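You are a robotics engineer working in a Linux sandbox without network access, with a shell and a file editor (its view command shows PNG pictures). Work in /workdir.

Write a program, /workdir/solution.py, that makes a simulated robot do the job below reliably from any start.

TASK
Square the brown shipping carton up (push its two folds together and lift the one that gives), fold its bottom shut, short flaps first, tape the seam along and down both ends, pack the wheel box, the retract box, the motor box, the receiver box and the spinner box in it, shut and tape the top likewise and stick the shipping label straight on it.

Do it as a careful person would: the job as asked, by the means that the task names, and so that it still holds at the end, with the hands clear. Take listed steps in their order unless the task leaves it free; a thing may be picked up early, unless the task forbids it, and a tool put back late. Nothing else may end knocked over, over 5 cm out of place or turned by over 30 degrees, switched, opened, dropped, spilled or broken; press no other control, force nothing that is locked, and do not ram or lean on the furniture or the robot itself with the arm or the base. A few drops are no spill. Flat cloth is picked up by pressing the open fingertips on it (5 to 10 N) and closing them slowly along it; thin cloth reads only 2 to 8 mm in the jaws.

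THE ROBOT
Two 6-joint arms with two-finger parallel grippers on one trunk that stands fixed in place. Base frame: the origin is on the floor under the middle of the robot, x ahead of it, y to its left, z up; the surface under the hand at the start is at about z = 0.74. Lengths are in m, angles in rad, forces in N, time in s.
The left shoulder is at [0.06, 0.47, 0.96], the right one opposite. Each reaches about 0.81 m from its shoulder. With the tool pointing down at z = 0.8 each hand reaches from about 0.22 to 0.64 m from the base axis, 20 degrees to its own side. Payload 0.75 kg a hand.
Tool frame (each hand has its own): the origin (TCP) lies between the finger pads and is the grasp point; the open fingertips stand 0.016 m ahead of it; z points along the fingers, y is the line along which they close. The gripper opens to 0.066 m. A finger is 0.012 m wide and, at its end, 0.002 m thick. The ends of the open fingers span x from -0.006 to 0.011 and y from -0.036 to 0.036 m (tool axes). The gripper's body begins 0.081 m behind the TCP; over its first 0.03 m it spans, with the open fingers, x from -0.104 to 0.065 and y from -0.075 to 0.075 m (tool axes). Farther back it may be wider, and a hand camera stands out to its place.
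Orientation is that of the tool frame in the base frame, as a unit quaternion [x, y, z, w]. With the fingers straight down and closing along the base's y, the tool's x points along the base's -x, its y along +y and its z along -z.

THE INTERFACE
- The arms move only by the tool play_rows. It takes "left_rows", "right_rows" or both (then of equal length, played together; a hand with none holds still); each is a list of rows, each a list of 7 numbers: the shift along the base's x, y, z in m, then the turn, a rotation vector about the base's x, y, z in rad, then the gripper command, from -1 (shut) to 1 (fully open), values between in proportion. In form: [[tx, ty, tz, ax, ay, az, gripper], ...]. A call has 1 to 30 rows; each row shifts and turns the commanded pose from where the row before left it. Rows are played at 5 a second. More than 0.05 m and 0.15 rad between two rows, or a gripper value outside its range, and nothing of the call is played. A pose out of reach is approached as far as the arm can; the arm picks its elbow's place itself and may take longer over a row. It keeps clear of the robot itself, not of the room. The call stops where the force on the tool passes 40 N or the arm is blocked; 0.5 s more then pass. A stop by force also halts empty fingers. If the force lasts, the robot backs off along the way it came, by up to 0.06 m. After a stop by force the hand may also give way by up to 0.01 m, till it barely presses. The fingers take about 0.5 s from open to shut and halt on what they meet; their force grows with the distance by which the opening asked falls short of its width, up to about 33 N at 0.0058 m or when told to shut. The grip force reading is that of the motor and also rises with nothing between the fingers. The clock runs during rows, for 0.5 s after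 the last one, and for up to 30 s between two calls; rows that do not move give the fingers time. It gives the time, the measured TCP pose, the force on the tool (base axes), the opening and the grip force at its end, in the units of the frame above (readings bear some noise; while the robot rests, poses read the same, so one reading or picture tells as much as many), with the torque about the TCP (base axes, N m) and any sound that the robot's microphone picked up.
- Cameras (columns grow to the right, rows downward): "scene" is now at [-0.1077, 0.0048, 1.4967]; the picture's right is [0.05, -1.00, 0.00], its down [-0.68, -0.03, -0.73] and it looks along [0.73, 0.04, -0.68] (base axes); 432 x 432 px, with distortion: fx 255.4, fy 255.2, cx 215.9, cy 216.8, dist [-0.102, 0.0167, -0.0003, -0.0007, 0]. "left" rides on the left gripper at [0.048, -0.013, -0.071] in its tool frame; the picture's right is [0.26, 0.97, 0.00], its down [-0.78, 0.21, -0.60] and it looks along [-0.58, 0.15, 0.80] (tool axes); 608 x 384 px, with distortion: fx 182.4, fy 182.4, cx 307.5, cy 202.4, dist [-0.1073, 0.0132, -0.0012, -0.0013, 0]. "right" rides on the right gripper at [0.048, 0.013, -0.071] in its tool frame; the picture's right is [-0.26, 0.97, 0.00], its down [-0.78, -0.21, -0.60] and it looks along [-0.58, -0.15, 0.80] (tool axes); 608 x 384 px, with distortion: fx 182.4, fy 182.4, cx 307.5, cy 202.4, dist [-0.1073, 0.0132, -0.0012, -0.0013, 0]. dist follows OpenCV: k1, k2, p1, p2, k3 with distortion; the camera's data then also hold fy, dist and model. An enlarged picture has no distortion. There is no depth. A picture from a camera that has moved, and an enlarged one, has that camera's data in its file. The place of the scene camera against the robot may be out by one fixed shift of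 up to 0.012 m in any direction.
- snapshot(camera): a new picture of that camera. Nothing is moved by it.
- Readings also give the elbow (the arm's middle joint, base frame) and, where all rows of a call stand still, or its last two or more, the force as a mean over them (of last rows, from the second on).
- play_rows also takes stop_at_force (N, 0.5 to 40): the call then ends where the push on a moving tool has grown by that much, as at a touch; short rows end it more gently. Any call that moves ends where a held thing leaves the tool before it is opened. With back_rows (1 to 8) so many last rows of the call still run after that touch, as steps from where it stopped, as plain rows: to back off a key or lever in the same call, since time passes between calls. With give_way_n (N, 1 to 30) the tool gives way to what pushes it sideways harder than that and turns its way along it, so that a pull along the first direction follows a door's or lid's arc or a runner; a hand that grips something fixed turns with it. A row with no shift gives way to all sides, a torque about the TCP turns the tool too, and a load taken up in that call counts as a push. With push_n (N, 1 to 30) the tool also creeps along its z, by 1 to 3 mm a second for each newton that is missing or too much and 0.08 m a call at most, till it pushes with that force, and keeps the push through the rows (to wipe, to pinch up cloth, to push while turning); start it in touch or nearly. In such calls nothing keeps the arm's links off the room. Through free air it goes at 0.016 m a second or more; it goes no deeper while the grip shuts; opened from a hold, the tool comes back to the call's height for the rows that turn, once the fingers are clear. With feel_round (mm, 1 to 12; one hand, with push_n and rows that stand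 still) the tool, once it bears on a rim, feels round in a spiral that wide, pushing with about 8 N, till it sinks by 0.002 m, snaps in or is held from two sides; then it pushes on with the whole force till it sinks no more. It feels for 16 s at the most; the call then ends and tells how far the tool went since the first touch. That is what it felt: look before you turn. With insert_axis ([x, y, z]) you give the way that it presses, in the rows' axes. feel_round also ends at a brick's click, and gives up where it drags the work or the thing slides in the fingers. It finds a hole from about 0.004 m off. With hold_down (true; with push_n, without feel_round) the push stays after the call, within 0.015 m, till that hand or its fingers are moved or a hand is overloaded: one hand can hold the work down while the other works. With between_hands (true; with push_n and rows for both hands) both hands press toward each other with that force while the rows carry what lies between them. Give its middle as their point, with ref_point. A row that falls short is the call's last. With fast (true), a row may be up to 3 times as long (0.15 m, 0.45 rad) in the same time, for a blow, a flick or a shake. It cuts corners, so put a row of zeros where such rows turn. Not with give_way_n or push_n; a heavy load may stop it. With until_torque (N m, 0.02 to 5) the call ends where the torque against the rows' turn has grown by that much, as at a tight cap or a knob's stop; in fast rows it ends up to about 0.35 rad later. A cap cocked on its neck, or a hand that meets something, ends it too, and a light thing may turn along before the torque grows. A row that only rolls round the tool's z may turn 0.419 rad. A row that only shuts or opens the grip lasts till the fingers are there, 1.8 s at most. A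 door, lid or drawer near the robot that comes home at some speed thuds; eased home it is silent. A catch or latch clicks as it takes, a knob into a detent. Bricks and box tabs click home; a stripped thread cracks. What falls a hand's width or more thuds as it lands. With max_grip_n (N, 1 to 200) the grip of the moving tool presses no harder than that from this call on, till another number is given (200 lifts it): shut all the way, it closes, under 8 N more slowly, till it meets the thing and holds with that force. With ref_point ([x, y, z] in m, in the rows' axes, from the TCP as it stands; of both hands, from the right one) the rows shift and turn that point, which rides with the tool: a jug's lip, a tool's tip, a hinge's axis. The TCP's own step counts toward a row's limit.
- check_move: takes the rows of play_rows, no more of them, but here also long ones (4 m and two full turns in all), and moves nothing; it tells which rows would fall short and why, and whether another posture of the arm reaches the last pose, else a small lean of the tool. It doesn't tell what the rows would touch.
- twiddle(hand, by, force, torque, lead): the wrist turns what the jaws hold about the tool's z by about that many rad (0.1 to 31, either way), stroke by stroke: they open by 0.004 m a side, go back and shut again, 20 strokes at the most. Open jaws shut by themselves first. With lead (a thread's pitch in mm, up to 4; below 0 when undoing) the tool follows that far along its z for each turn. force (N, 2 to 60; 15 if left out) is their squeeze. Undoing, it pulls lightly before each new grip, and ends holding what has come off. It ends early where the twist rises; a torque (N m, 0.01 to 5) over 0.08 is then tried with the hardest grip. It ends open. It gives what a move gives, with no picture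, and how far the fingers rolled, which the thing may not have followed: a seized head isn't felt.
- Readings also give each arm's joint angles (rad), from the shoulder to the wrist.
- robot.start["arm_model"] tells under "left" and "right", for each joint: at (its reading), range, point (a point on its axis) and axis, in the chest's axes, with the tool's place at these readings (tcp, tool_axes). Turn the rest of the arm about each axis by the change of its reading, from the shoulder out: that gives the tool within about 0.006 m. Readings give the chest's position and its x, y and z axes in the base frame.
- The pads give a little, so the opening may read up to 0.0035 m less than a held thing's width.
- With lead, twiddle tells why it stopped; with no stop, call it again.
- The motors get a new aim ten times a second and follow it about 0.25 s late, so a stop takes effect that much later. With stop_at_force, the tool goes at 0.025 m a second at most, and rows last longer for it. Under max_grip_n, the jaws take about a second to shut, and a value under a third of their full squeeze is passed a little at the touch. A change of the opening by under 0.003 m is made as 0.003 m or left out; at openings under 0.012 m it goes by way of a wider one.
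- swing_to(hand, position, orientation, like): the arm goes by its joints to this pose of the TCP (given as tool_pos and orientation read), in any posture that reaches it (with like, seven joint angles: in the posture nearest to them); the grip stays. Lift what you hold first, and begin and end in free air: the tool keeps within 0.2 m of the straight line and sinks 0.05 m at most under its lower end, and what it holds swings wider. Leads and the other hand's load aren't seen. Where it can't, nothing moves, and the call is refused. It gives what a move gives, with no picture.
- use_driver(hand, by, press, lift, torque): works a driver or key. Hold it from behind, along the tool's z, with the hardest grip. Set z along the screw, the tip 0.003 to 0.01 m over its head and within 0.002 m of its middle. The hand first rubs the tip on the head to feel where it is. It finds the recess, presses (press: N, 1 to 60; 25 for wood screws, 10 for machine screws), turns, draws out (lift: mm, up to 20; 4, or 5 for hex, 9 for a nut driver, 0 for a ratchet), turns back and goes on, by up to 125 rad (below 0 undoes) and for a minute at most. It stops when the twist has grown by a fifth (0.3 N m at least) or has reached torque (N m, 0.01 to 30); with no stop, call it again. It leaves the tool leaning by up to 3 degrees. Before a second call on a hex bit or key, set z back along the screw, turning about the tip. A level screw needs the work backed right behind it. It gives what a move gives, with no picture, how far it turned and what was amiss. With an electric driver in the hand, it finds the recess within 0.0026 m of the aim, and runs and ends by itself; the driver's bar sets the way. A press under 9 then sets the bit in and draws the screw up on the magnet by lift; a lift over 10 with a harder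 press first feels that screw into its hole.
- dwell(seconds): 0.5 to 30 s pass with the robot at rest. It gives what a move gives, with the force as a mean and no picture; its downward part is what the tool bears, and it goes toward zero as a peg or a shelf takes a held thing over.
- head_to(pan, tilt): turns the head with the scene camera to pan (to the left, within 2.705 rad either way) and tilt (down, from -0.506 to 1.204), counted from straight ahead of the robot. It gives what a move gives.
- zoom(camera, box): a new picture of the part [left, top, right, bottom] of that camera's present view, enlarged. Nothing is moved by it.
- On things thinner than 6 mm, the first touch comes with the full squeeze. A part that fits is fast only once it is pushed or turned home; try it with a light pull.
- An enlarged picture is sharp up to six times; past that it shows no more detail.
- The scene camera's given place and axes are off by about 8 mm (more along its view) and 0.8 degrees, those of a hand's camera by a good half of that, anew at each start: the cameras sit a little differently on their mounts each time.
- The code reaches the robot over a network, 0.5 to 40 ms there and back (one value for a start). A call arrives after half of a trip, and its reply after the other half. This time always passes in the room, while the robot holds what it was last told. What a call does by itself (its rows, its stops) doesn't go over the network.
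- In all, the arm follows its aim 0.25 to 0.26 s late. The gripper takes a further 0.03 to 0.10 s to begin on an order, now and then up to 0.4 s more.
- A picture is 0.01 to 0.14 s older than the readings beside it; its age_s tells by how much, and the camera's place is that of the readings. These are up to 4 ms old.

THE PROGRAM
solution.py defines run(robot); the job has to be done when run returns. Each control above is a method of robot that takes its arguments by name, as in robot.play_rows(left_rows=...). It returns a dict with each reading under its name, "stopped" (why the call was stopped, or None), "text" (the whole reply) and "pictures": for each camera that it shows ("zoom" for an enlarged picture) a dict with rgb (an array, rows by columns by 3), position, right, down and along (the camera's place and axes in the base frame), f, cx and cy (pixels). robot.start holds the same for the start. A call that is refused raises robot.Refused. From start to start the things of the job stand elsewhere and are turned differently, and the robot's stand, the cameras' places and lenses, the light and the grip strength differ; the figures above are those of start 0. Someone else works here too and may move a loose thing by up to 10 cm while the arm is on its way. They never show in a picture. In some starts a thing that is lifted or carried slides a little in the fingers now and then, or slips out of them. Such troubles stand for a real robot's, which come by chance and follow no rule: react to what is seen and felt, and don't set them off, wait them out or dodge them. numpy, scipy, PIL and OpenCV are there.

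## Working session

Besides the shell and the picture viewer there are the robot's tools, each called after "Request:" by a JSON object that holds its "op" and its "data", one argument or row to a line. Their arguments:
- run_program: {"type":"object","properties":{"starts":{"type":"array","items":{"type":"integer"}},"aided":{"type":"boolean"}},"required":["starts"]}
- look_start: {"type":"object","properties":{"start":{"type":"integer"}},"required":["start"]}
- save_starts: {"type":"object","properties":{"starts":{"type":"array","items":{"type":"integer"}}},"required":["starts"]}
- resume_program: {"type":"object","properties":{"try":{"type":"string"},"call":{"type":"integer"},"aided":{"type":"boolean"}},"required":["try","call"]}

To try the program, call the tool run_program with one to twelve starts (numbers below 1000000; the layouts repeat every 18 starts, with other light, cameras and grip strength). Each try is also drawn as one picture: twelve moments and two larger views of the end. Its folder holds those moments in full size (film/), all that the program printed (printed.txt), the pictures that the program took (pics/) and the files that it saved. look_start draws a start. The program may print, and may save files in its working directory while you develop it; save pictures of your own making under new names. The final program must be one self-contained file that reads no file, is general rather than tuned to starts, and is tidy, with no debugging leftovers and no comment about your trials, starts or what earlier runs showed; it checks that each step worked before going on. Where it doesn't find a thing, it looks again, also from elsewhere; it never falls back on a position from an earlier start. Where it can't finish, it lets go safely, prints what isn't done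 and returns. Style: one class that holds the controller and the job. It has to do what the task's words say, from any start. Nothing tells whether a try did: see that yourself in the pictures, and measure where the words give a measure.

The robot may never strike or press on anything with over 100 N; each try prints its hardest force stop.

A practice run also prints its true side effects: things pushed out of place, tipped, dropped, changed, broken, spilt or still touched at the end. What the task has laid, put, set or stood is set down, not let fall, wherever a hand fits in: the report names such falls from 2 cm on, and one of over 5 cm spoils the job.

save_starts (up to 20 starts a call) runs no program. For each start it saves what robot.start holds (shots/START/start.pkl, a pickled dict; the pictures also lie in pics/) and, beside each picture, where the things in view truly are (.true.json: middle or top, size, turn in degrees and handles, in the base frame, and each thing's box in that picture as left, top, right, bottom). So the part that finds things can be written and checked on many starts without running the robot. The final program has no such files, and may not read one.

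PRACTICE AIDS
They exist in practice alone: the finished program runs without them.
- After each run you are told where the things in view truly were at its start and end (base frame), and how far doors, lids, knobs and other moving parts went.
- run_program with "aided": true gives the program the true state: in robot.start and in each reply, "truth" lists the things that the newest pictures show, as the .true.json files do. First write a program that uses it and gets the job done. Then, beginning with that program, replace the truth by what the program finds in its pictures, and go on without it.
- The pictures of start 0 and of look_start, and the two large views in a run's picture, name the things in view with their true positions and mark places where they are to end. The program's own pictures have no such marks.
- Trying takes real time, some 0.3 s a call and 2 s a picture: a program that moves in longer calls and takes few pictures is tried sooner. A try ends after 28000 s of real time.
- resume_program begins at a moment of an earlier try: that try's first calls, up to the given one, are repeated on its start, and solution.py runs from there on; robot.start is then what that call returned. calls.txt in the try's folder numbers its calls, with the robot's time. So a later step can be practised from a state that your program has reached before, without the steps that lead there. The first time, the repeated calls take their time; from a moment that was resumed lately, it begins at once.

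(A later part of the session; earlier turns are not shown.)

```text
truly, at the start (base frame, m): wheel box middle [0.589, -0.242, 0.755], turned -129.0 degrees; brown shipping carton inside top [0.369, 0.106, 0.828], turned -84.0 degrees; retract box middle [0.623, -0.387, 0.756], turned 65.0 degrees; motor box middle [0.46, -0.237, 0.76], turned -91.0 degrees; receiver box middle [0.512, -0.357, 0.752], turned 18.0 degrees; spinner box middle [0.34, -0.327, 0.761], turned 68.0 degrees; shipping label middle [0.43, 0.477, 0.815], turned -94.0 degrees; brown shipping carton left bottom flap middle [0.32, 0.137, 0.749], turned to 0.0 degrees (shut 90.0, open 0.0); brown shipping carton front bottom flap middle [0.32, 0.101, 0.742], turned to 0.0 degrees (shut 90.0, open 0.0); brown shipping carton left wall middle [0.41, 0.146, 0.749], turned to 2.0 degrees (shut 90.0, open 0.0); brown shipping carton left top flap middle [0.499, 0.155, 0.749], turned to 0.0 degrees (shut 90.0, open 0.0); brown shipping carton back bottom flap middle [0.338, -0.068, 0.752], turned to 0.0 degrees (shut 90.0, open 0.0); brown shipping carton front top flap middle [0.507, 0.121, 0.742], turned to 0.0 degrees (shut 90.0, open 0.0); brown shipping carton back wall middle [0.431, -0.058, 0.752], turned to 178.0 degrees (shut 90.0, open 0.0); red tape gun middle [0.433, 0.332, 0.769], turned 0.0 degrees; brown shipping carton back top flap middle [0.524, -0.048, 0.752], turned to 0.0 degrees (shut 90.0, open 0.0)
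truly, at the end (base frame, m): brown shipping carton middle [0.423, -0.013, 0.792], turned -141.0 degrees; shipping label middle [0.34, 0.088, 0.845], turned -51.0 degrees; red tape gun middle [0.432, 0.339, 0.769], turned 3.0 degrees; label feeder middle [0.456, 0.475, 0.777], turned -94.0 degrees; brown shipping carton back top flap middle [0.345, 0.092, 0.843], turned to 89.9 degrees (shut 90.0, open 0.0); brown shipping carton left top flap middle [0.43, 0.107, 0.839], turned to 89.7 degrees (shut 90.0, open 0.0); brown shipping carton back wall middle [0.317, 0.125, 0.792], turned to 88.2 degrees (shut 90.0, open 0.0); brown shipping carton left wall middle [0.464, 0.134, 0.792], turned to 91.8 degrees (shut 90.0, open 0.0); brown shipping carton front top flap middle [0.396, 0.021, 0.843], turned to 90.0 degrees (shut 90.0, open 0.0); brown shipping carton left bottom flap middle [0.43, 0.107, 0.745], turned to 89.7 degrees (shut 90.0, open 0.0); brown shipping carton right top flap middle [0.31, 0.005, 0.838], turned to 91.7 degrees (shut 90.0, open 0.0)
truly, parts that move: brown shipping carton left bottom flap turns from 90 (shut) to 0 (open) degrees: 0 at the start, -0.3 to 172 on the way, 89.7 at the end; brown shipping carton front bottom flap turns from 90 (shut) to 0 (open) degrees: 0 at the start, -3.3 to 90.3 on the way, 90 at the end; brown shipping carton left wall turns from 90 (shut) to 0 (open) degrees: 2 at the start, 2 to 97.5 on the way, 91.8 at the end; brown shipping carton left top flap turns from 90 (shut) to 0 (open) degrees: 0 at the start, -0.4 to 93.9 on the way, 89.7 at the end; brown shipping carton back bottom flap turns from 90 (shut) to 0 (open) degrees: 0 at the start, -18.2 to 90.3 on the way, 90 at the end; brown shipping carton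 front top flap turns from 90 (shut) to 0 (open) degrees: 0 at the start, -43.1 to 90.4 on the way, 90 at the end; brown shipping carton back wall turns from 90 (shut) to 0 (open) degrees: 178 at the start, 82.5 to 178 on the way, 88.2 at the end; brown shipping carton back top flap turns from 90 (shut) to 0 (open) degrees: 0 at the start, -40.5 to 90.3 on the way, 89.9 at the end

start 115: the program ran to its end; ended at 892 s after 745 calls; force stops 0; side effects: none; picture: runs/135_start115/film.png
truly, at the start (base frame, m): wheel box middle [0.61, -0.226, 0.755], turned 37.0 degrees; brown shipping carton inside top [0.412, 0.118, 0.828], turned -99.0 degrees; retract box middle [0.491, -0.27, 0.756], turned -21.0 degrees; motor box middle [0.35, -0.372, 0.76], turned -75.0 degrees; receiver box middle [0.386, -0.247, 0.752], turned -58.0 degrees; spinner box middle [0.459, -0.361, 0.761], turned -88.0 degrees; shipping label middle [0.536, 0.469, 0.815], turned -88.0 degrees; brown shipping carton back bottom flap middle [0.337, -0.043, 0.752], turned to 0.0 degrees (shut 90.0, open 0.0); brown shipping carton back wall middle [0.43, -0.057, 0.752], turned to 178.0 degrees (shut 90.0, open 0.0); brown shipping carton left bottom flap middle [0.372, 0.159, 0.749], turned to 0.0 degrees (shut 90.0, open 0.0); brown shipping carton front bottom flap middle [0.363, 0.125, 0.742], turned to 0.0 degrees (shut 90.0, open 0.0); brown shipping carton left wall middle [0.461, 0.146, 0.749], turned to 2.0 degrees (shut 90.0, open 0.0); brown shipping carton back top flap middle [0.523, -0.071, 0.752], turned to 0.0 degrees (shut 90.0, open 0.0); red tape gun middle [0.425, 0.32, 0.769], turned 0.0 degrees; brown shipping carton left top flap middle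 [0.55, 0.132, 0.749], turned to 0.0 degrees (shut 90.0, open 0.0); brown shipping carton front top flap middle [0.548, 0.097, 0.742], turned to 0.0 degrees (shut 90.0, open 0.0)
truly, at the end (base frame, m): brown shipping carton middle [0.42, -0.006, 0.792], turned -141.0 degrees; shipping label middle [0.336, 0.096, 0.846], turned -51.0 degrees; red tape gun middle [0.429, 0.321, 0.769], turned 1.0 degrees; brown shipping carton back top flap middle [0.343, 0.1, 0.844], turned to 89.3 degrees (shut 90.0, open 0.0); brown shipping carton left top flap middle [0.428, 0.114, 0.839], turned to 89.7 degrees (shut 90.0, open 0.0); brown shipping carton back wall middle [0.316, 0.133, 0.792], turned to 88.1 degrees (shut 90.0, open 0.0); label feeder middle [0.562, 0.47, 0.777], turned -88.0 degrees; brown shipping carton left wall middle [0.463, 0.14, 0.792], turned to 91.9 degrees (shut 90.0, open 0.0); brown shipping carton front top flap middle [0.393, 0.028, 0.843], turned to 89.8 degrees (shut 90.0, open 0.0); brown shipping carton left bottom flap middle [0.428, 0.114, 0.745], turned to 89.7 degrees (shut 90.0, open 0.0); brown shipping carton right top flap middle [0.307, 0.013, 0.838], turned to 91.7 degrees (shut 90.0, open 0.0)
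truly, parts that move: brown shipping carton back bottom flap turns from 90 (shut) to 0 (open) degrees: 0 at the start, -20.3 to 90.3 on the way, 90 at the end; brown shipping carton back wall turns from 90 (shut) to 0 (open) degrees: 178 at the start, 76.4 to 178 on the way, 88.1 at the end; brown shipping carton left bottom flap turns from 90 (shut) to 0 (open) degrees: 0 at the start, -0.2 to 171.4 on the way, 89.7 at the end; brown shipping carton front bottom flap turns from 90 (shut) to 0 (open) degrees: 0 at the start, -3.4 to 90.3 on the way, 90 at the end; brown shipping carton left wall turns from 90 (shut) to 0 (open) degrees: 2 at the start, 2 to 103.6 on the way, 91.9 at the end; brown shipping carton back top flap turns from 90 (shut) to 0 (open) degrees: 0 at the start, -38.2 to 90.3 on the way, 89.3 at the end; brown shipping carton left top flap turns from 90 (shut) to 0 (open) degrees: 0 at the start, 0 to 93.6 on the way, 89.7 at the end; brown shipping carton front top flap turns from 90 (shut) to 0 (open) degrees: 0 at the start, -39.2 to 90.3 on the way, 89.8 at the end

start 116: the program ran to its end; ended at 946 s after 841 calls; force stops 0; side effects: none; picture: runs/135_start116/film.png
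truly, at the start (base frame, m): wheel box middle [0.393, -0.329, 0.755], turned 15.0 degrees; brown shipping carton inside top [0.389, 0.078, 0.828], turned -99.0 degrees; retract box middle [0.613, -0.299, 0.756], turned 174.0 degrees; motor box middle [0.297, -0.268, 0.76], turned -97.0 degrees; receiver box middle [0.302, -0.389, 0.752], turned 87.0 degrees; spinner box middle [0.411, -0.425, 0.761], turned 113.0 degrees; shipping label middle [0.503, 0.481, 0.815], turned -91.0 degrees; brown shipping carton back bottom flap middle [0.315, -0.082, 0.752], turned to 0.0 degrees (shut 90.0, open 0.0); brown shipping carton left bottom flap middle [0.35, 0.12, 0.749], turned to 0.0 degrees (shut 90.0, open 0.0); brown shipping carton back wall middle [0.408, -0.096, 0.752], turned to 178.0 degrees (shut 90.0, open 0.0); brown shipping carton front bottom flap middle [0.341, 0.086, 0.742], turned to 0.0 degrees (shut 90.0, open 0.0); brown shipping carton left wall middle [0.439, 0.106, 0.749], turned to 2.0 degrees (shut 90.0, open 0.0); brown shipping carton back top flap middle [0.501, -0.11, 0.752], turned to 0.0 degrees (shut 90.0, open 0.0); brown shipping carton left top flap middle [0.528, 0.093, 0.749], turned to 0.0 degrees (shut 90.0, open 0.0); red tape gun middle [0.424, 0.325, 0.769], turned 0.0 degrees
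truly, at the end (base frame, m): brown shipping carton middle [0.421, -0.011, 0.792], turned -140.0 degrees; shipping label middle [0.335, 0.088, 0.846], turned -50.0 degrees; red tape gun middle [0.424, 0.321, 0.769], turned 1.0 degrees; brown shipping carton back top flap middle [0.342, 0.093, 0.844], turned to 89.1 degrees (shut 90.0, open 0.0); brown shipping carton left top flap middle [0.427, 0.109, 0.839], turned to 89.7 degrees (shut 90.0, open 0.0); label feeder middle [0.529, 0.481, 0.777], turned -92.0 degrees; brown shipping carton back wall middle [0.314, 0.126, 0.792], turned to 88.1 degrees (shut 90.0, open 0.0); brown shipping carton left wall middle [0.461, 0.135, 0.792], turned to 91.9 degrees (shut 90.0, open 0.0); brown shipping carton front top flap middle [0.394, 0.022, 0.843], turned to 90.0 degrees (shut 90.0, open 0.0); brown shipping carton left bottom flap middle [0.427, 0.109, 0.745], turned to 89.7 degrees (shut 90.0, open 0.0); brown shipping carton right top flap middle [0.308, 0.006, 0.838], turned to 91.8 degrees (shut 90.0, open 0.0)
truly, parts that move: brown shipping carton back bottom flap turns from 90 (shut) to 0 (open) degrees: 0 at the start, -18.3 to 90.3 on the way, 90 at the end; brown shipping carton left bottom flap turns from 90 (shut) to 0 (open) degrees: 0 at the start, 0 to 172 on the way, 89.7 at the end; brown shipping carton back wall turns from 90 (shut) to 0 (open) degrees: 178 at the start, 81.9 to 178 on the way, 88.1 at the end; brown shipping carton front bottom flap turns from 90 (shut) to 0 (open) degrees: 0 at the start, -3.4 to 90.3 on the way, 90 at the end; brown shipping carton left wall turns from 90 (shut) to 0 (open) degrees: 2 at the start, 2 to 98.1 on the way, 91.9 at the end; brown shipping carton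 back top flap turns from 90 (shut) to 0 (open) degrees: 0 at the start, -43.5 to 90.3 on the way, 89.1 at the end; brown shipping carton left top flap turns from 90 (shut) to 0 (open) degrees: 0 at the start, -1.2 to 93.9 on the way, 89.7 at the end; brown shipping carton right bottom flap turns from 90 (shut) to 0 (open) degrees: -0 at the start, -0 to 172 on the way, 89.7 at the end

start 117: the program ran to its end; ended at 955 s after 839 calls; force stops 0; side effects: none; picture: runs/135_start117/film.png
truly, at the start (base frame, m): wheel box middle [0.627, -0.282, 0.755], turned -55.0 degrees; brown shipping carton inside top [0.411, 0.108, 0.828], turned -86.0 degrees; retract box middle [0.666, -0.116, 0.756], turned -48.0 degrees; motor box middle [0.301, -0.37, 0.76], turned -104.0 degrees; receiver box middle [0.489, -0.289, 0.752], turned 13.0 degrees; spinner box middle [0.393, -0.283, 0.761], turned -124.0 degrees; shipping label middle [0.439, 0.478, 0.815], turned -97.0 degrees; brown shipping carton back bottom flap middle [0.374, -0.065, 0.752], turned to 0.0 degrees (shut 90.0, open 0.0); brown shipping carton back wall middle [0.468, -0.058, 0.752], turned to 178.0 degrees (shut 90.0, open 0.0); brown shipping carton left bottom flap middle [0.363, 0.14, 0.749], turned to 0.0 degrees (shut 90.0, open 0.0); brown shipping carton front bottom flap middle [0.362, 0.105, 0.742], turned to 0.0 degrees (shut 90.0, open 0.0); brown shipping carton left wall middle [0.453, 0.147, 0.749], turned to 2.0 degrees (shut 90.0, open 0.0); brown shipping carton back top flap middle [0.562, -0.051, 0.752], turned to 0.0 degrees (shut 90.0, open 0.0); brown shipping carton left top flap middle [0.543, 0.153, 0.749], turned to 0.0 degrees (shut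 90.0, open 0.0); brown shipping carton front top flap middle [0.549, 0.119, 0.742], turned to 0.0 degrees (shut 90.0, open 0.0); red tape gun middle [0.478, 0.315, 0.769], turned 0.0 degrees
truly, at the end (base frame, m): brown shipping carton middle [0.414, -0.015, 0.792], turned -140.0 degrees; shipping label middle [0.329, 0.085, 0.847], turned -50.0 degrees; label feeder middle [0.464, 0.475, 0.777], turned -97.0 degrees; red tape gun middle [0.482, 0.321, 0.769], turned 4.0 degrees; brown shipping carton back top flap middle [0.334, 0.088, 0.845], turned to 87.3 degrees (shut 90.0, open 0.0); brown shipping carton left top flap middle [0.419, 0.105, 0.839], turned to 89.7 degrees (shut 90.0, open 0.0); brown shipping carton back wall middle [0.306, 0.121, 0.792], turned to 88.1 degrees (shut 90.0, open 0.0); brown shipping carton left wall middle [0.453, 0.132, 0.792], turned to 91.9 degrees (shut 90.0, open 0.0); brown shipping carton front top flap middle [0.386, 0.018, 0.845], turned to 87.5 degrees (shut 90.0, open 0.0); brown shipping carton left bottom flap middle [0.419, 0.105, 0.745], turned to 89.7 degrees (shut 90.0, open 0.0); brown shipping carton right top flap middle [0.301, 0.001, 0.838], turned to 91.7 degrees (shut 90.0, open 0.0)
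truly, parts that move: brown shipping carton back bottom flap turns from 90 (shut) to 0 (open) degrees: 0 at the start, -17.5 to 90.3 on the way, 90 at the end; brown shipping carton back wall turns from 90 (shut) to 0 (open) degrees: 178 at the start, 82.1 to 178 on the way, 88.1 at the end; brown shipping carton left bottom flap turns from 90 (shut) to 0 (open) degrees: 0 at the start, -0.3 to 171.2 on the way, 89.7 at the end; brown shipping carton front bottom flap turns from 90 (shut) to 0 (open) degrees: 0 at the start, -3.4 to 90.3 on the way, 90 at the end; brown shipping carton left wall turns from 90 (shut) to 0 (open) degrees: 2 at the start, 2 to 97.9 on the way, 91.9 at the end; brown shipping carton back top flap turns from 90 (shut) to 0 (open) degrees: 0 at the start, -36.8 to 90.3 on the way, 87.3 at the end; brown shipping carton left top flap turns from 90 (shut) to 0 (open) degrees: 0 at the start, -1.3 to 93.9 on the way, 89.7 at the end; brown shipping carton front top flap turns from 90 (shut) to 0 (open) degrees: 0 at the start, -43.1 to 90.4 on the way, 87.5 at the end

start 118: the program ran to its end; ended at 1029 s after 857 calls; force stops 0; side effects: none; picture: runs/135_start118/film.png
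truly, at the start (base frame, m): wheel box middle [0.459, -0.241, 0.755], turned -152.0 degrees; brown shipping carton inside top [0.345, 0.084, 0.828], turned -70.0 degrees; retract box middle [0.593, -0.281, 0.756], turned 11.0 degrees; motor box middle [0.327, -0.24, 0.76], turned 173.0 degrees; receiver box middle [0.338, -0.396, 0.752], turned -19.0 degrees; spinner box middle [0.662, -0.094, 0.761], turned -34.0 degrees; shipping label middle [0.492, 0.468, 0.815], turned -87.0 degrees; brown shipping carton left wall middle [0.374, 0.133, 0.749], turned to 2.0 degrees (shut 90.0, open 0.0); brown shipping carton left bottom flap middle [0.29, 0.101, 0.749], turned to 0.0 degrees (shut 90.0, open 0.0); brown shipping carton front bottom flap middle [0.299, 0.067, 0.742], turned to 0.0 degrees (shut 90.0, open 0.0); brown shipping carton left top flap middle [0.459, 0.164, 0.749], turned to 0.0 degrees (shut 90.0, open 0.0); brown shipping carton front top flap middle [0.475, 0.132, 0.742], turned to 0.0 degrees (shut 90.0, open 0.0); red tape gun middle [0.43, 0.32, 0.769], turned -1.0 degrees; brown shipping carton back wall middle [0.446, -0.059, 0.752], turned to 178.0 degrees (shut 90.0, open 0.0); brown shipping carton back bottom flap middle [0.358, -0.092, 0.752], turned to 0.0 degrees (shut 90.0, open 0.0); brown shipping carton back top flap middle [0.534, -0.027, 0.752], turned to 0.0 degrees (shut 90.0, open 0.0)
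truly, at the end (base frame, m): brown shipping carton middle [0.421, -0.015, 0.792], turned -141.0 degrees; shipping label middle [0.336, 0.088, 0.845], turned -51.0 degrees; red tape gun middle [0.439, 0.324, 0.769], turned 4.0 degrees; label feeder middle [0.518, 0.469, 0.777], turned -87.0 degrees; brown shipping carton back top flap middle [0.344, 0.09, 0.843], turned to 89.6 degrees (shut 90.0, open 0.0); brown shipping carton left top flap middle [0.43, 0.104, 0.839], turned to 89.9 degrees (shut 90.0, open 0.0); brown shipping carton back wall middle [0.317, 0.124, 0.792], turned to 88.1 degrees (shut 90.0, open 0.0); brown shipping carton left wall middle [0.464, 0.13, 0.792], turned to 91.9 degrees (shut 90.0, open 0.0); brown shipping carton front top flap middle [0.394, 0.018, 0.843], turned to 90.2 degrees (shut 90.0, open 0.0); brown shipping carton left bottom flap middle [0.43, 0.104, 0.745], turned to 89.7 degrees (shut 90.0, open 0.0); brown shipping carton right top flap middle [0.308, 0.004, 0.838], turned to 91.8 degrees (shut 90.0, open 0.0)
truly, parts that move: brown shipping carton left wall turns from 90 (shut) to 0 (open) degrees: 2 at the start, 2 to 97.2 on the way, 91.9 at the end; brown shipping carton left bottom flap turns from 90 (shut) to 0 (open) degrees: 0 at the start, -0.5 to 166.7 on the way, 89.7 at the end; brown shipping carton front bottom flap turns from 90 (shut) to 0 (open) degrees: 0 at the start, -3.2 to 90.3 on the way, 90 at the end; brown shipping carton left top flap turns from 90 (shut) to 0 (open) degrees: 0 at the start, -0.7 to 93.6 on the way, 89.9 at the end; brown shipping carton front top flap turns from 90 (shut) to 0 (open) degrees: 0 at the start, -37.4 to 90.3 on the way, 90.2 at the end; brown shipping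 carton back wall turns from 90 (shut) to 0 (open) degrees: 178 at the start, 82.8 to 178 on the way, 88.1 at the end; brown shipping carton back bottom flap turns from 90 (shut) to 0 (open) degrees: 0 at the start, -17.4 to 90.3 on the way, 90 at the end; brown shipping carton back top flap turns from 90 (shut) to 0 (open) degrees: 0 at the start, -38.7 to 90.3 on the way, 89.6 at the end

start 119: the program ran to its end; ended at 925 s after 787 calls; force stops 0; side effects: none; picture: runs/135_start119/film.png
truly, at the start (base frame, m): wheel box middle [0.591, -0.394, 0.755], turned -79.0 degrees; brown shipping carton inside top [0.339, 0.076, 0.828], turned -71.0 degrees; retract box middle [0.522, -0.284, 0.756], turned 130.0 degrees; motor box middle [0.343, -0.268, 0.76], turned -19.0 degrees; receiver box middle [0.699, -0.136, 0.752], turned -152.0 degrees; spinner box middle [0.682, -0.251, 0.761], turned 161.0 degrees; shipping label middle [0.564, 0.481, 0.815], turned -92.0 degrees; brown shipping carton left wall middle [0.369, 0.124, 0.749], turned to 2.0 degrees (shut 90.0, open 0.0); brown shipping carton left bottom flap middle [0.285, 0.094, 0.749], turned to 0.0 degrees (shut 90.0, open 0.0); brown shipping carton front bottom flap middle [0.293, 0.06, 0.742], turned to 0.0 degrees (shut 90.0, open 0.0); brown shipping carton left top flap middle [0.454, 0.154, 0.749], turned to 0.0 degrees (shut 90.0, open 0.0); brown shipping carton front top flap middle [0.47, 0.122, 0.742], turned to 0.0 degrees (shut 90.0, open 0.0); brown shipping carton back bottom flap middle [0.349, -0.1, 0.752], turned to 0.0 degrees (shut 90.0, open 0.0); brown shipping carton back wall middle [0.438, -0.069, 0.752], turned to 178.0 degrees (shut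 90.0, open 0.0); brown shipping carton back top flap middle [0.526, -0.038, 0.752], turned to 0.0 degrees (shut 90.0, open 0.0); red tape gun middle [0.521, 0.315, 0.769], turned 4.0 degrees
truly, at the end (base frame, m): brown shipping carton middle [0.406, -0.015, 0.792], turned -141.0 degrees; shipping label middle [0.322, 0.088, 0.845], turned -50.0 degrees; brown shipping carton back top flap middle [0.328, 0.09, 0.843], turned to 90.0 degrees (shut 90.0, open 0.0); brown shipping carton left top flap middle [0.413, 0.105, 0.839], turned to 89.7 degrees (shut 90.0, open 0.0); brown shipping carton back wall middle [0.3, 0.123, 0.792], turned to 88.1 degrees (shut 90.0, open 0.0); red tape gun middle [0.525, 0.319, 0.769], turned 6.0 degrees; brown shipping carton left wall middle [0.447, 0.132, 0.792], turned to 91.9 degrees (shut 90.0, open 0.0); label feeder middle [0.59, 0.481, 0.777], turned -92.0 degrees; brown shipping carton front top flap middle [0.379, 0.019, 0.843], turned to 90.0 degrees (shut 90.0, open 0.0); brown shipping carton left bottom flap middle [0.413, 0.105, 0.745], turned to 89.7 degrees (shut 90.0, open 0.0); brown shipping carton right top flap middle [0.293, 0.003, 0.838], turned to 91.6 degrees (shut 90.0, open 0.0)
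truly, parts that move: brown shipping carton left wall turns from 90 (shut) to 0 (open) degrees: 2 at the start, 2 to 103.1 on the way, 91.9 at the end; brown shipping carton left bottom flap turns from 90 (shut) to 0 (open) degrees: 0 at the start, -0.6 to 170.4 on the way, 89.7 at the end; brown shipping carton front bottom flap turns from 90 (shut) to 0 (open) degrees: 0 at the start, -3.3 to 90.3 on the way, 90 at the end; brown shipping carton left top flap turns from 90 (shut) to 0 (open) degrees: 0 at the start, -1.3 to 93.6 on the way, 89.7 at the end; brown shipping carton front top flap turns from 90 (shut) to 0 (open) degrees: 0 at the start, -41.3 to 90.4 on the way, 90 at the end; brown shipping carton back bottom flap turns from 90 (shut) to 0 (open) degrees: 0 at the start, -19.1 to 90.3 on the way, 90 at the end; brown shipping carton back wall turns from 90 (shut) to 0 (open) degrees: 178 at the start, 76.9 to 178 on the way, 88.1 at the end; brown shipping carton back top flap turns from 90 (shut) to 0 (open) degrees: 0 at the start, -39.9 to 90.3 on the way, 90 at the end
```

```bash
cd /workdir; for d in runs/135_start*; do echo "== $d $(grep -c . $d/calls.txt)"; grep 'Trouble\|GAVE\|ALL DONE\|stopped\|end label\|Trace\|thud\|tape [fn].* [.#]* [.#]* \[' $d/printed.txt | grep -v ' ok ' | sed 's/; the commanded pose.*//; s/ age 0.*//; s/(the readings.*//' | cut -c1-130; done
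```

```text
== runs/135_start108 796
  <292 play_rows> stopped in row 2 (right hand): the force on the tool passed its limit at 40 N 
Trouble: a move was cut short (stopped in row 2 (right hand): the force on the tool passed its limit at 40 N 
[795] end label s,w,z 0,36,-4 yaw -0 tilt 0 ft [0.845, 0.845]
ALL DONE
== runs/135_start109 770
[769] end label s,w,z 2,44,-3 yaw -0 tilt 1 ft [0.845, 0.847]
ALL DONE
== runs/135_start110 763
[762] end label s,w,z -1,49,-4 yaw 1 tilt 0 ft [0.845, 0.845]
ALL DONE
== runs/135_start111 781
[780] end label s,w,z -8,50,-4 yaw -1 tilt 0 ft [0.845, 0.845]
ALL DONE
== runs/135_start112 927
[926] end label s,w,z -2,54,-3 yaw 0 tilt 1 ft [0.845, 0.846]
ALL DONE
== runs/135_start113 787
[786] end label s,w,z -4,47,-4 yaw -1 tilt 1 ft [0.845, 0.846]
ALL DONE
== runs/135_start114 752
[751] end label s,w,z -3,44,-4 yaw -1 tilt 0 ft [0.845, 0.845]
ALL DONE
== runs/135_start115 745
[744] end label s,w,z -0,50,-3 yaw 0 tilt 1 ft [0.845, 0.846]
ALL DONE
== runs/135_start116 841
[840] end label s,w,z -4,49,-3 yaw -0 tilt 1 ft [0.845, 0.847]
ALL DONE
== runs/135_start117 839
[838] end label s,w,z -5,45,-2 yaw -0 tilt 3 ft [0.845, 0.849]
ALL DONE
== runs/135_start118 857
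[856] end label s,w,z -1,50,-4 yaw 0 tilt 0 ft [0.845, 0.846]
ALL DONE
== runs/135_start119 787
[786] end label s,w,z -5,50,-4 yaw 1 tilt 0 ft [0.845, 0.845]
ALL DONE
```

```bash
cd /workdir; python3 dev/lg.py 135_start108 287 293 | sed 's/ r [-0-9,]* F/ F/g'; sed -n '/def roll_over/,$p' src/e_carton.py; for k in 112 116 117 118; do echo $k $(grep SAVED runs/135_start$k/printed.txt | awk '{printf "%s:%s ", substr($2,3,4),$3}'); done; grep -h '   tape ' runs/135_start1{12,17,18}/printed.txt; python3 dev/mont.py 6 260 runs/135_start*/stick_label*.png
```

```text
287 | l 386,146,931 e -9,-8,-2 F 9,12,-5 g38 | r 361,-110,934 e -4,4,1 F -1,-15,-8 g38
288 | l 383,149,889 e -11,-5,-3 F 6,13,-6 g38 | r 361,-109,895 e -5,5,2 F -7,-19,1 g38
289 | l 383,150,860 e -11,-4,-3 F 2,15,-7 g38 | r 361,-110,865 e -5,3,3 F -7,-20,2 g38
290 | l 385,150,838 e -9,-3,0 F 3,14,3 g38 | r 362,-110,840 e -4,3,3 F 0,-15,3 g38
291 | l 383,151,813 e -11,-2,3 F -2,20,10 g39 | r 361,-109,818 e -5,5,7 F -5,-23,12 g38
292 | l 379,145,813 e -26,-46,-190 F 1,-0,-1 g66 | r 356,-104,817 e 2,48,-185 F -0,0,-0 g63
293 | l 379,145,813 e -0,0,-0 F 1,0,-1 g66 | r 358,-104,818 e 2,-0,1 F 3,1,-0 g66
    def roll_over(self):
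        """Hold the carton by two opposite corners and roll it about that diagonal."""
        def squeeze(place, *stages, force=13, shift=0.03):
            push = {h: -heading(place[2] + DIAGONAL) * force * SIDE[h] for h in HANDS}
            self.glide(shift, push, **in_step([tips(place, *stage) for stage in stages]))
            return self.span() > 0.24

        tips = self.corner_tips
        self.jaws.update(left=0.2, right=0.2)
        self.hover(lambda: {h: shifted(pose, Z * 0.11) for h, pose in tips(self.place, 0.86, 0, 45, 0.035).items()})
        self.glide(**tips(self.place, 0.86, 0, 45, 0.022))
        squeeze(self.place, (0.86, 0, 45), force=2, shift=0.01)
        squeeze(self.place, (0.86, 0, 45), (0.86, 0, 45))
        self.grip(4, most=8, left=-1, right=-1)
        self.expected = [(self.stance, np.r_[TURN_PLACE, self.place[3]], self.upper, self.lower),
                         ('upright', np.r_[TURN_PLACE + Z * 2 * DIAGONAL, 180 - self.place[3]], self.lower, self.upper)]
        squeeze(self.place, (0.9, 0, 45), shift=0.015)
        for z, *turned in ([(0.97, 0, lean) for lean in (45, 30, 15)] + [(0.97, -roll, 0) for roll in range(0, 181, 30)]
                           + [(z, -180, lean) for z, lean in ((0.93, -12), (0.89, -25), (0.86, -38), (0.835, -38), (0.808, -38))]):
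            if not squeeze(TURN_PLACE, (z, *turned), shift=0.03 if z > 0.81 else 0.006):
                break
        self.jaws.update(left=1, right=1)
        self.relax(*HANDS)
        way_out = (z + 0.007, 0), (z + 0.007, 0), (z + 0.03, 0.04), (1.0, 0.04)
        self.glide(**in_step([tips(TURN_PLACE, level, *turned, gap) for level, gap in way_out]))
        self.grip(1, left=1, right=1)
        self.park(*HANDS)
        self.tell_apart()

    def turn_over(self):
        self.insist(self.roll_over, lambda: self.stance == 'upright', 'the carton is not turned over')
112 cali:33 slid:47 pop:80 stan:102 twis:117 star:129 fold:142 carr:157 crea:185 hold:196 tape:270 roll:305 carr:318 flar:330 stow:503 stow:553 stow:593 stow:664 stow:717 fold:788 hold:799 tape:874 stic:927
116 cali:33 slid:47 pop:80 stan:101 twis:116 star:126 fold:139 carr:153 crea:184 hold:195 tape:265 roll:300 carr:315 flar:326 stow:470 stow:516 stow:559 stow:597 stow:636 fold:707 hold:719 tape:788 stic:841
117 cali:33 slid:46 pop:79 stan:101 twis:117 star:130 fold:143 carr:159 crea:188 hold:200 tape:275 roll:310 carr:324 flar:336 stow:418 stow:510 stow:546 stow:601 stow:636 fold:707 hold:718 tape:789 stic:839
118 cali:33 slid:47 pop:79 stan:100 twis:115 star:126 fold:140 carr:154 crea:184 hold:195 tape:268 hold:280 tape:354 roll:389 carr:404 flar:416 stow:482 stow:523 stow:559 stow:603 stow:654 fold:723 hold:733 tape:805 stic:857
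   tape far ############..... ok [True]
   tape near ########......... ok [True]
   tape far ################# ok [True]
   tape near #######.....##### ok [True]
   tape far ############..... ok [True]
   tape near ############..... ok [True]
   tape far .################ ok [True]
   tape near ################# ok [True]
   tape far ############..... ok [False, True]
   tape near ############..... ok [False, True]
   tape far ################# ok [True]
   tape near ################# ok [True]
```

View /workdir/view/a.png

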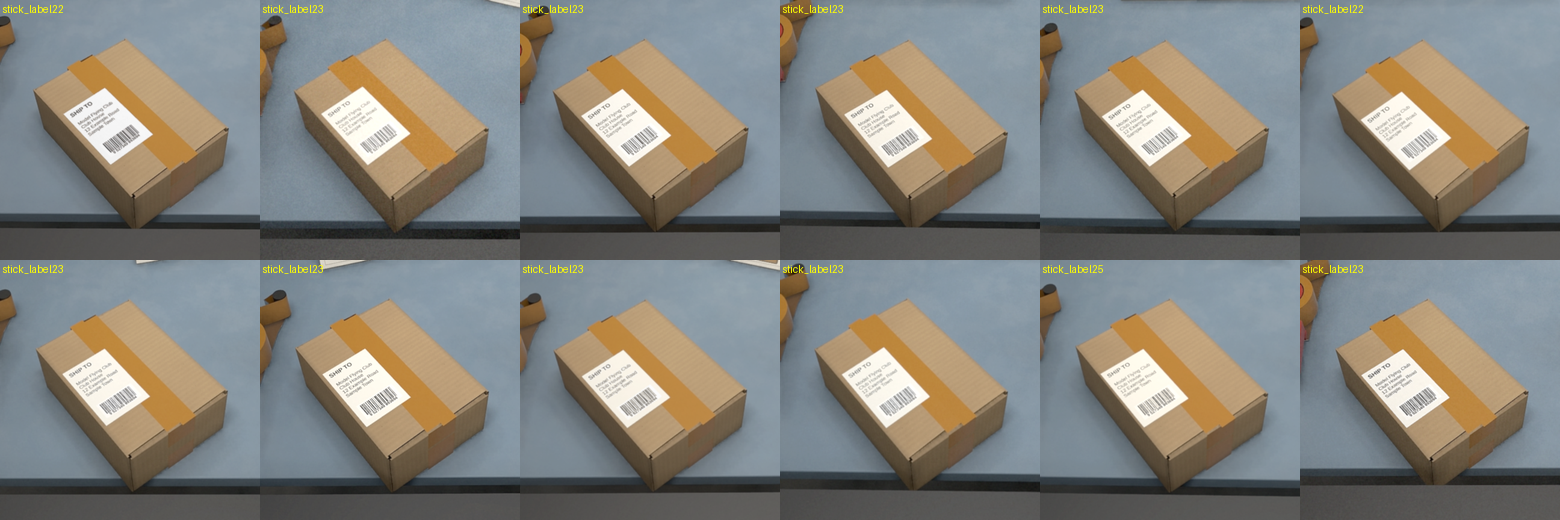

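```bash
cd /workdir; cp -r src src_135; awk 'length>130{print FILENAME":"FNR":"$0}' src/*.py; cat src/*.py > /tmp/all.py; python3 - <<'E'
import ast,re
s=open('/tmp/all.py').read(); t=ast.parse(s)
names=[n.name for n in ast.walk(t) if isinstance(n,ast.FunctionDef)]+[x.id for n in t.body if isinstance(n,ast.Assign) for tt in n.targets for x in ast.walk(tt) if isinstance(x,ast.Name)]
print('unused',[n for n in names if len(re.findall(r'\b'+n+r'\b',s))<2])
print('attrs',[a for a in set(re.findall(r'self\.(\w+)',s)) if len(re.findall(r'\b'+a+r'\b',s))<2])
print([l for l in s.splitlines() if 'print(' in l or 'open(' in l and 'pop_open' not in l or 'truth' in l])
E
python3 -m pyflakes /tmp/all.py 2>&1 | head -3; cat dev/final.sh
```

```text
src/b_vision.py:16:COLOURS = {'warm': (31, 22, 0.2, 0.7, 0.2), 'carton': (31, 11, 0.3, 0.64, 0.08), 'tape': (34, 9, 0.62, 1.1, 0.12), 'gun': (3, 12, 0.27, 1.1, 0.12),
src/b_vision.py:82:    return np.linalg.norm(placed(lay, GUN_CENTRE) - placed(other, GUN_CENTRE)) < 0.02 and np.linalg.norm(offset(lay, other)[3:]) < 0.175
src/b_vision.py:139:    return tinted({'rgb': cv2.GaussianBlur(rgb, (0, 0), 0.7), 'f': f, 'centre': centre, 'pose': (np.array(picture['position']), axes)}, gain)
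src/c_arms.py:21:                     [0.55, -0.04, 2.2, 0.52, 0.51, -1.02], [0.75, 0.17, 1.9, 0.0, 0.67, 0.22], [0.65, 0.09, 2.0, -0.05, 0.66, 1.36],
src/e_carton.py:60:                    'right': tip_at(other - d * (0.003 + gap) + Z * table['right'], leaning(-d * (25 - 13 * upright), x=W), 0.003)}
src/e_carton.py:171:            stages = ((60, 0, 0), (72, 0, 9), (95, 0, 9), (115, 0, 9), (130, 9, 9), (150, 9, 9), (150, 9, 9), (120, 9, 9), (92, 9, 9))
src/e_carton.py:432:                           + [(z, -180, lean) for z, lean in ((0.93, -12), (0.89, -25), (0.86, -38), (0.835, -38), (0.808, -38))]):
src/f_tape.py:39:            last, lay = lay, lay if overturned(lay) else self.fit_gun('left', *placed(lay, ROLL)[:2], [bearing(lay[1] @ X)], [False])
src/f_tape.py:74:            self.glide(0.02, left=[shifted(tail_grasp(lay, angle, side=-1), Z * rise) for angle, rise in ((25, 0), (50, 0.01), (75, 0.06))])
src/f_tape.py:104:                for angle, x, share, rise in ((20, 0.57, 0.4, 0.012), (40, 0.535, 0.8, 0.025), (60, 0.465, 1, 0.045), (70, 0.375, 1, 0.12))]
src/f_tape.py:169:        self.glide(left=[self.roller(*mark) for mark in ((-0.1, 0.02, 85, 0.19), (-0.17, 0, 95, 0.12), (-0.16, -0.025, 104), (-0.15, -0.04, 111))])
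src/f_tape.py:179:            self.roll((wall, rise - 18, 106, 3.5, 1), (wall, rise - 7, 104, 3, 1), (-103, rise, 102, 0.5, 1), (-103, 25, 102, 0, 0))
src/g_pack.py:83:            return (min(self.box_reach(name, goal), 0.012) + min(finger_room(goal, things), 0.018) + 3 * min(clearance(swept, things), 0.01)
src/g_pack.py:178:            self.glide(right=[hand(along, lean, level + 0.03), hand(*sinking, max(level + 0.04, rim - 0.075)), hand(0.0, 28, rim + 0.035)])
src/h_label.py:49:        self.glide(0.01, left=[shifted(hand(0), away * share + Z * rise) for share, rise in ((1, 0.005), (1.1, 0.04), (1.1, 0.09))])
src/y_job.py:42:                'folding the bottom': [[self.start_short_flaps], [self.fold_short_flaps], [self.bring_to_tape_place], [self.crease_long_flaps]],
unused ['run', '__init__']
attrs []
["                print(f'Trouble: {trouble}.')", '                print(f\'Not done: {", ".join(list(plan)[i:])}.\')', "                    print(f'The hands are not clear: {trouble}.')", "        print('The carton is packed, taped and labelled.')"]
python3.13: No module named pyflakes
#!/bin/bash
cd /workdir; cat src/*.py > solution.py; python3 -c "import ast;ast.parse(open('solution.py').read())"; python3 -m pyflakes solution.py 2>/dev/null; wc solution.py; md5sum solution.py
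```

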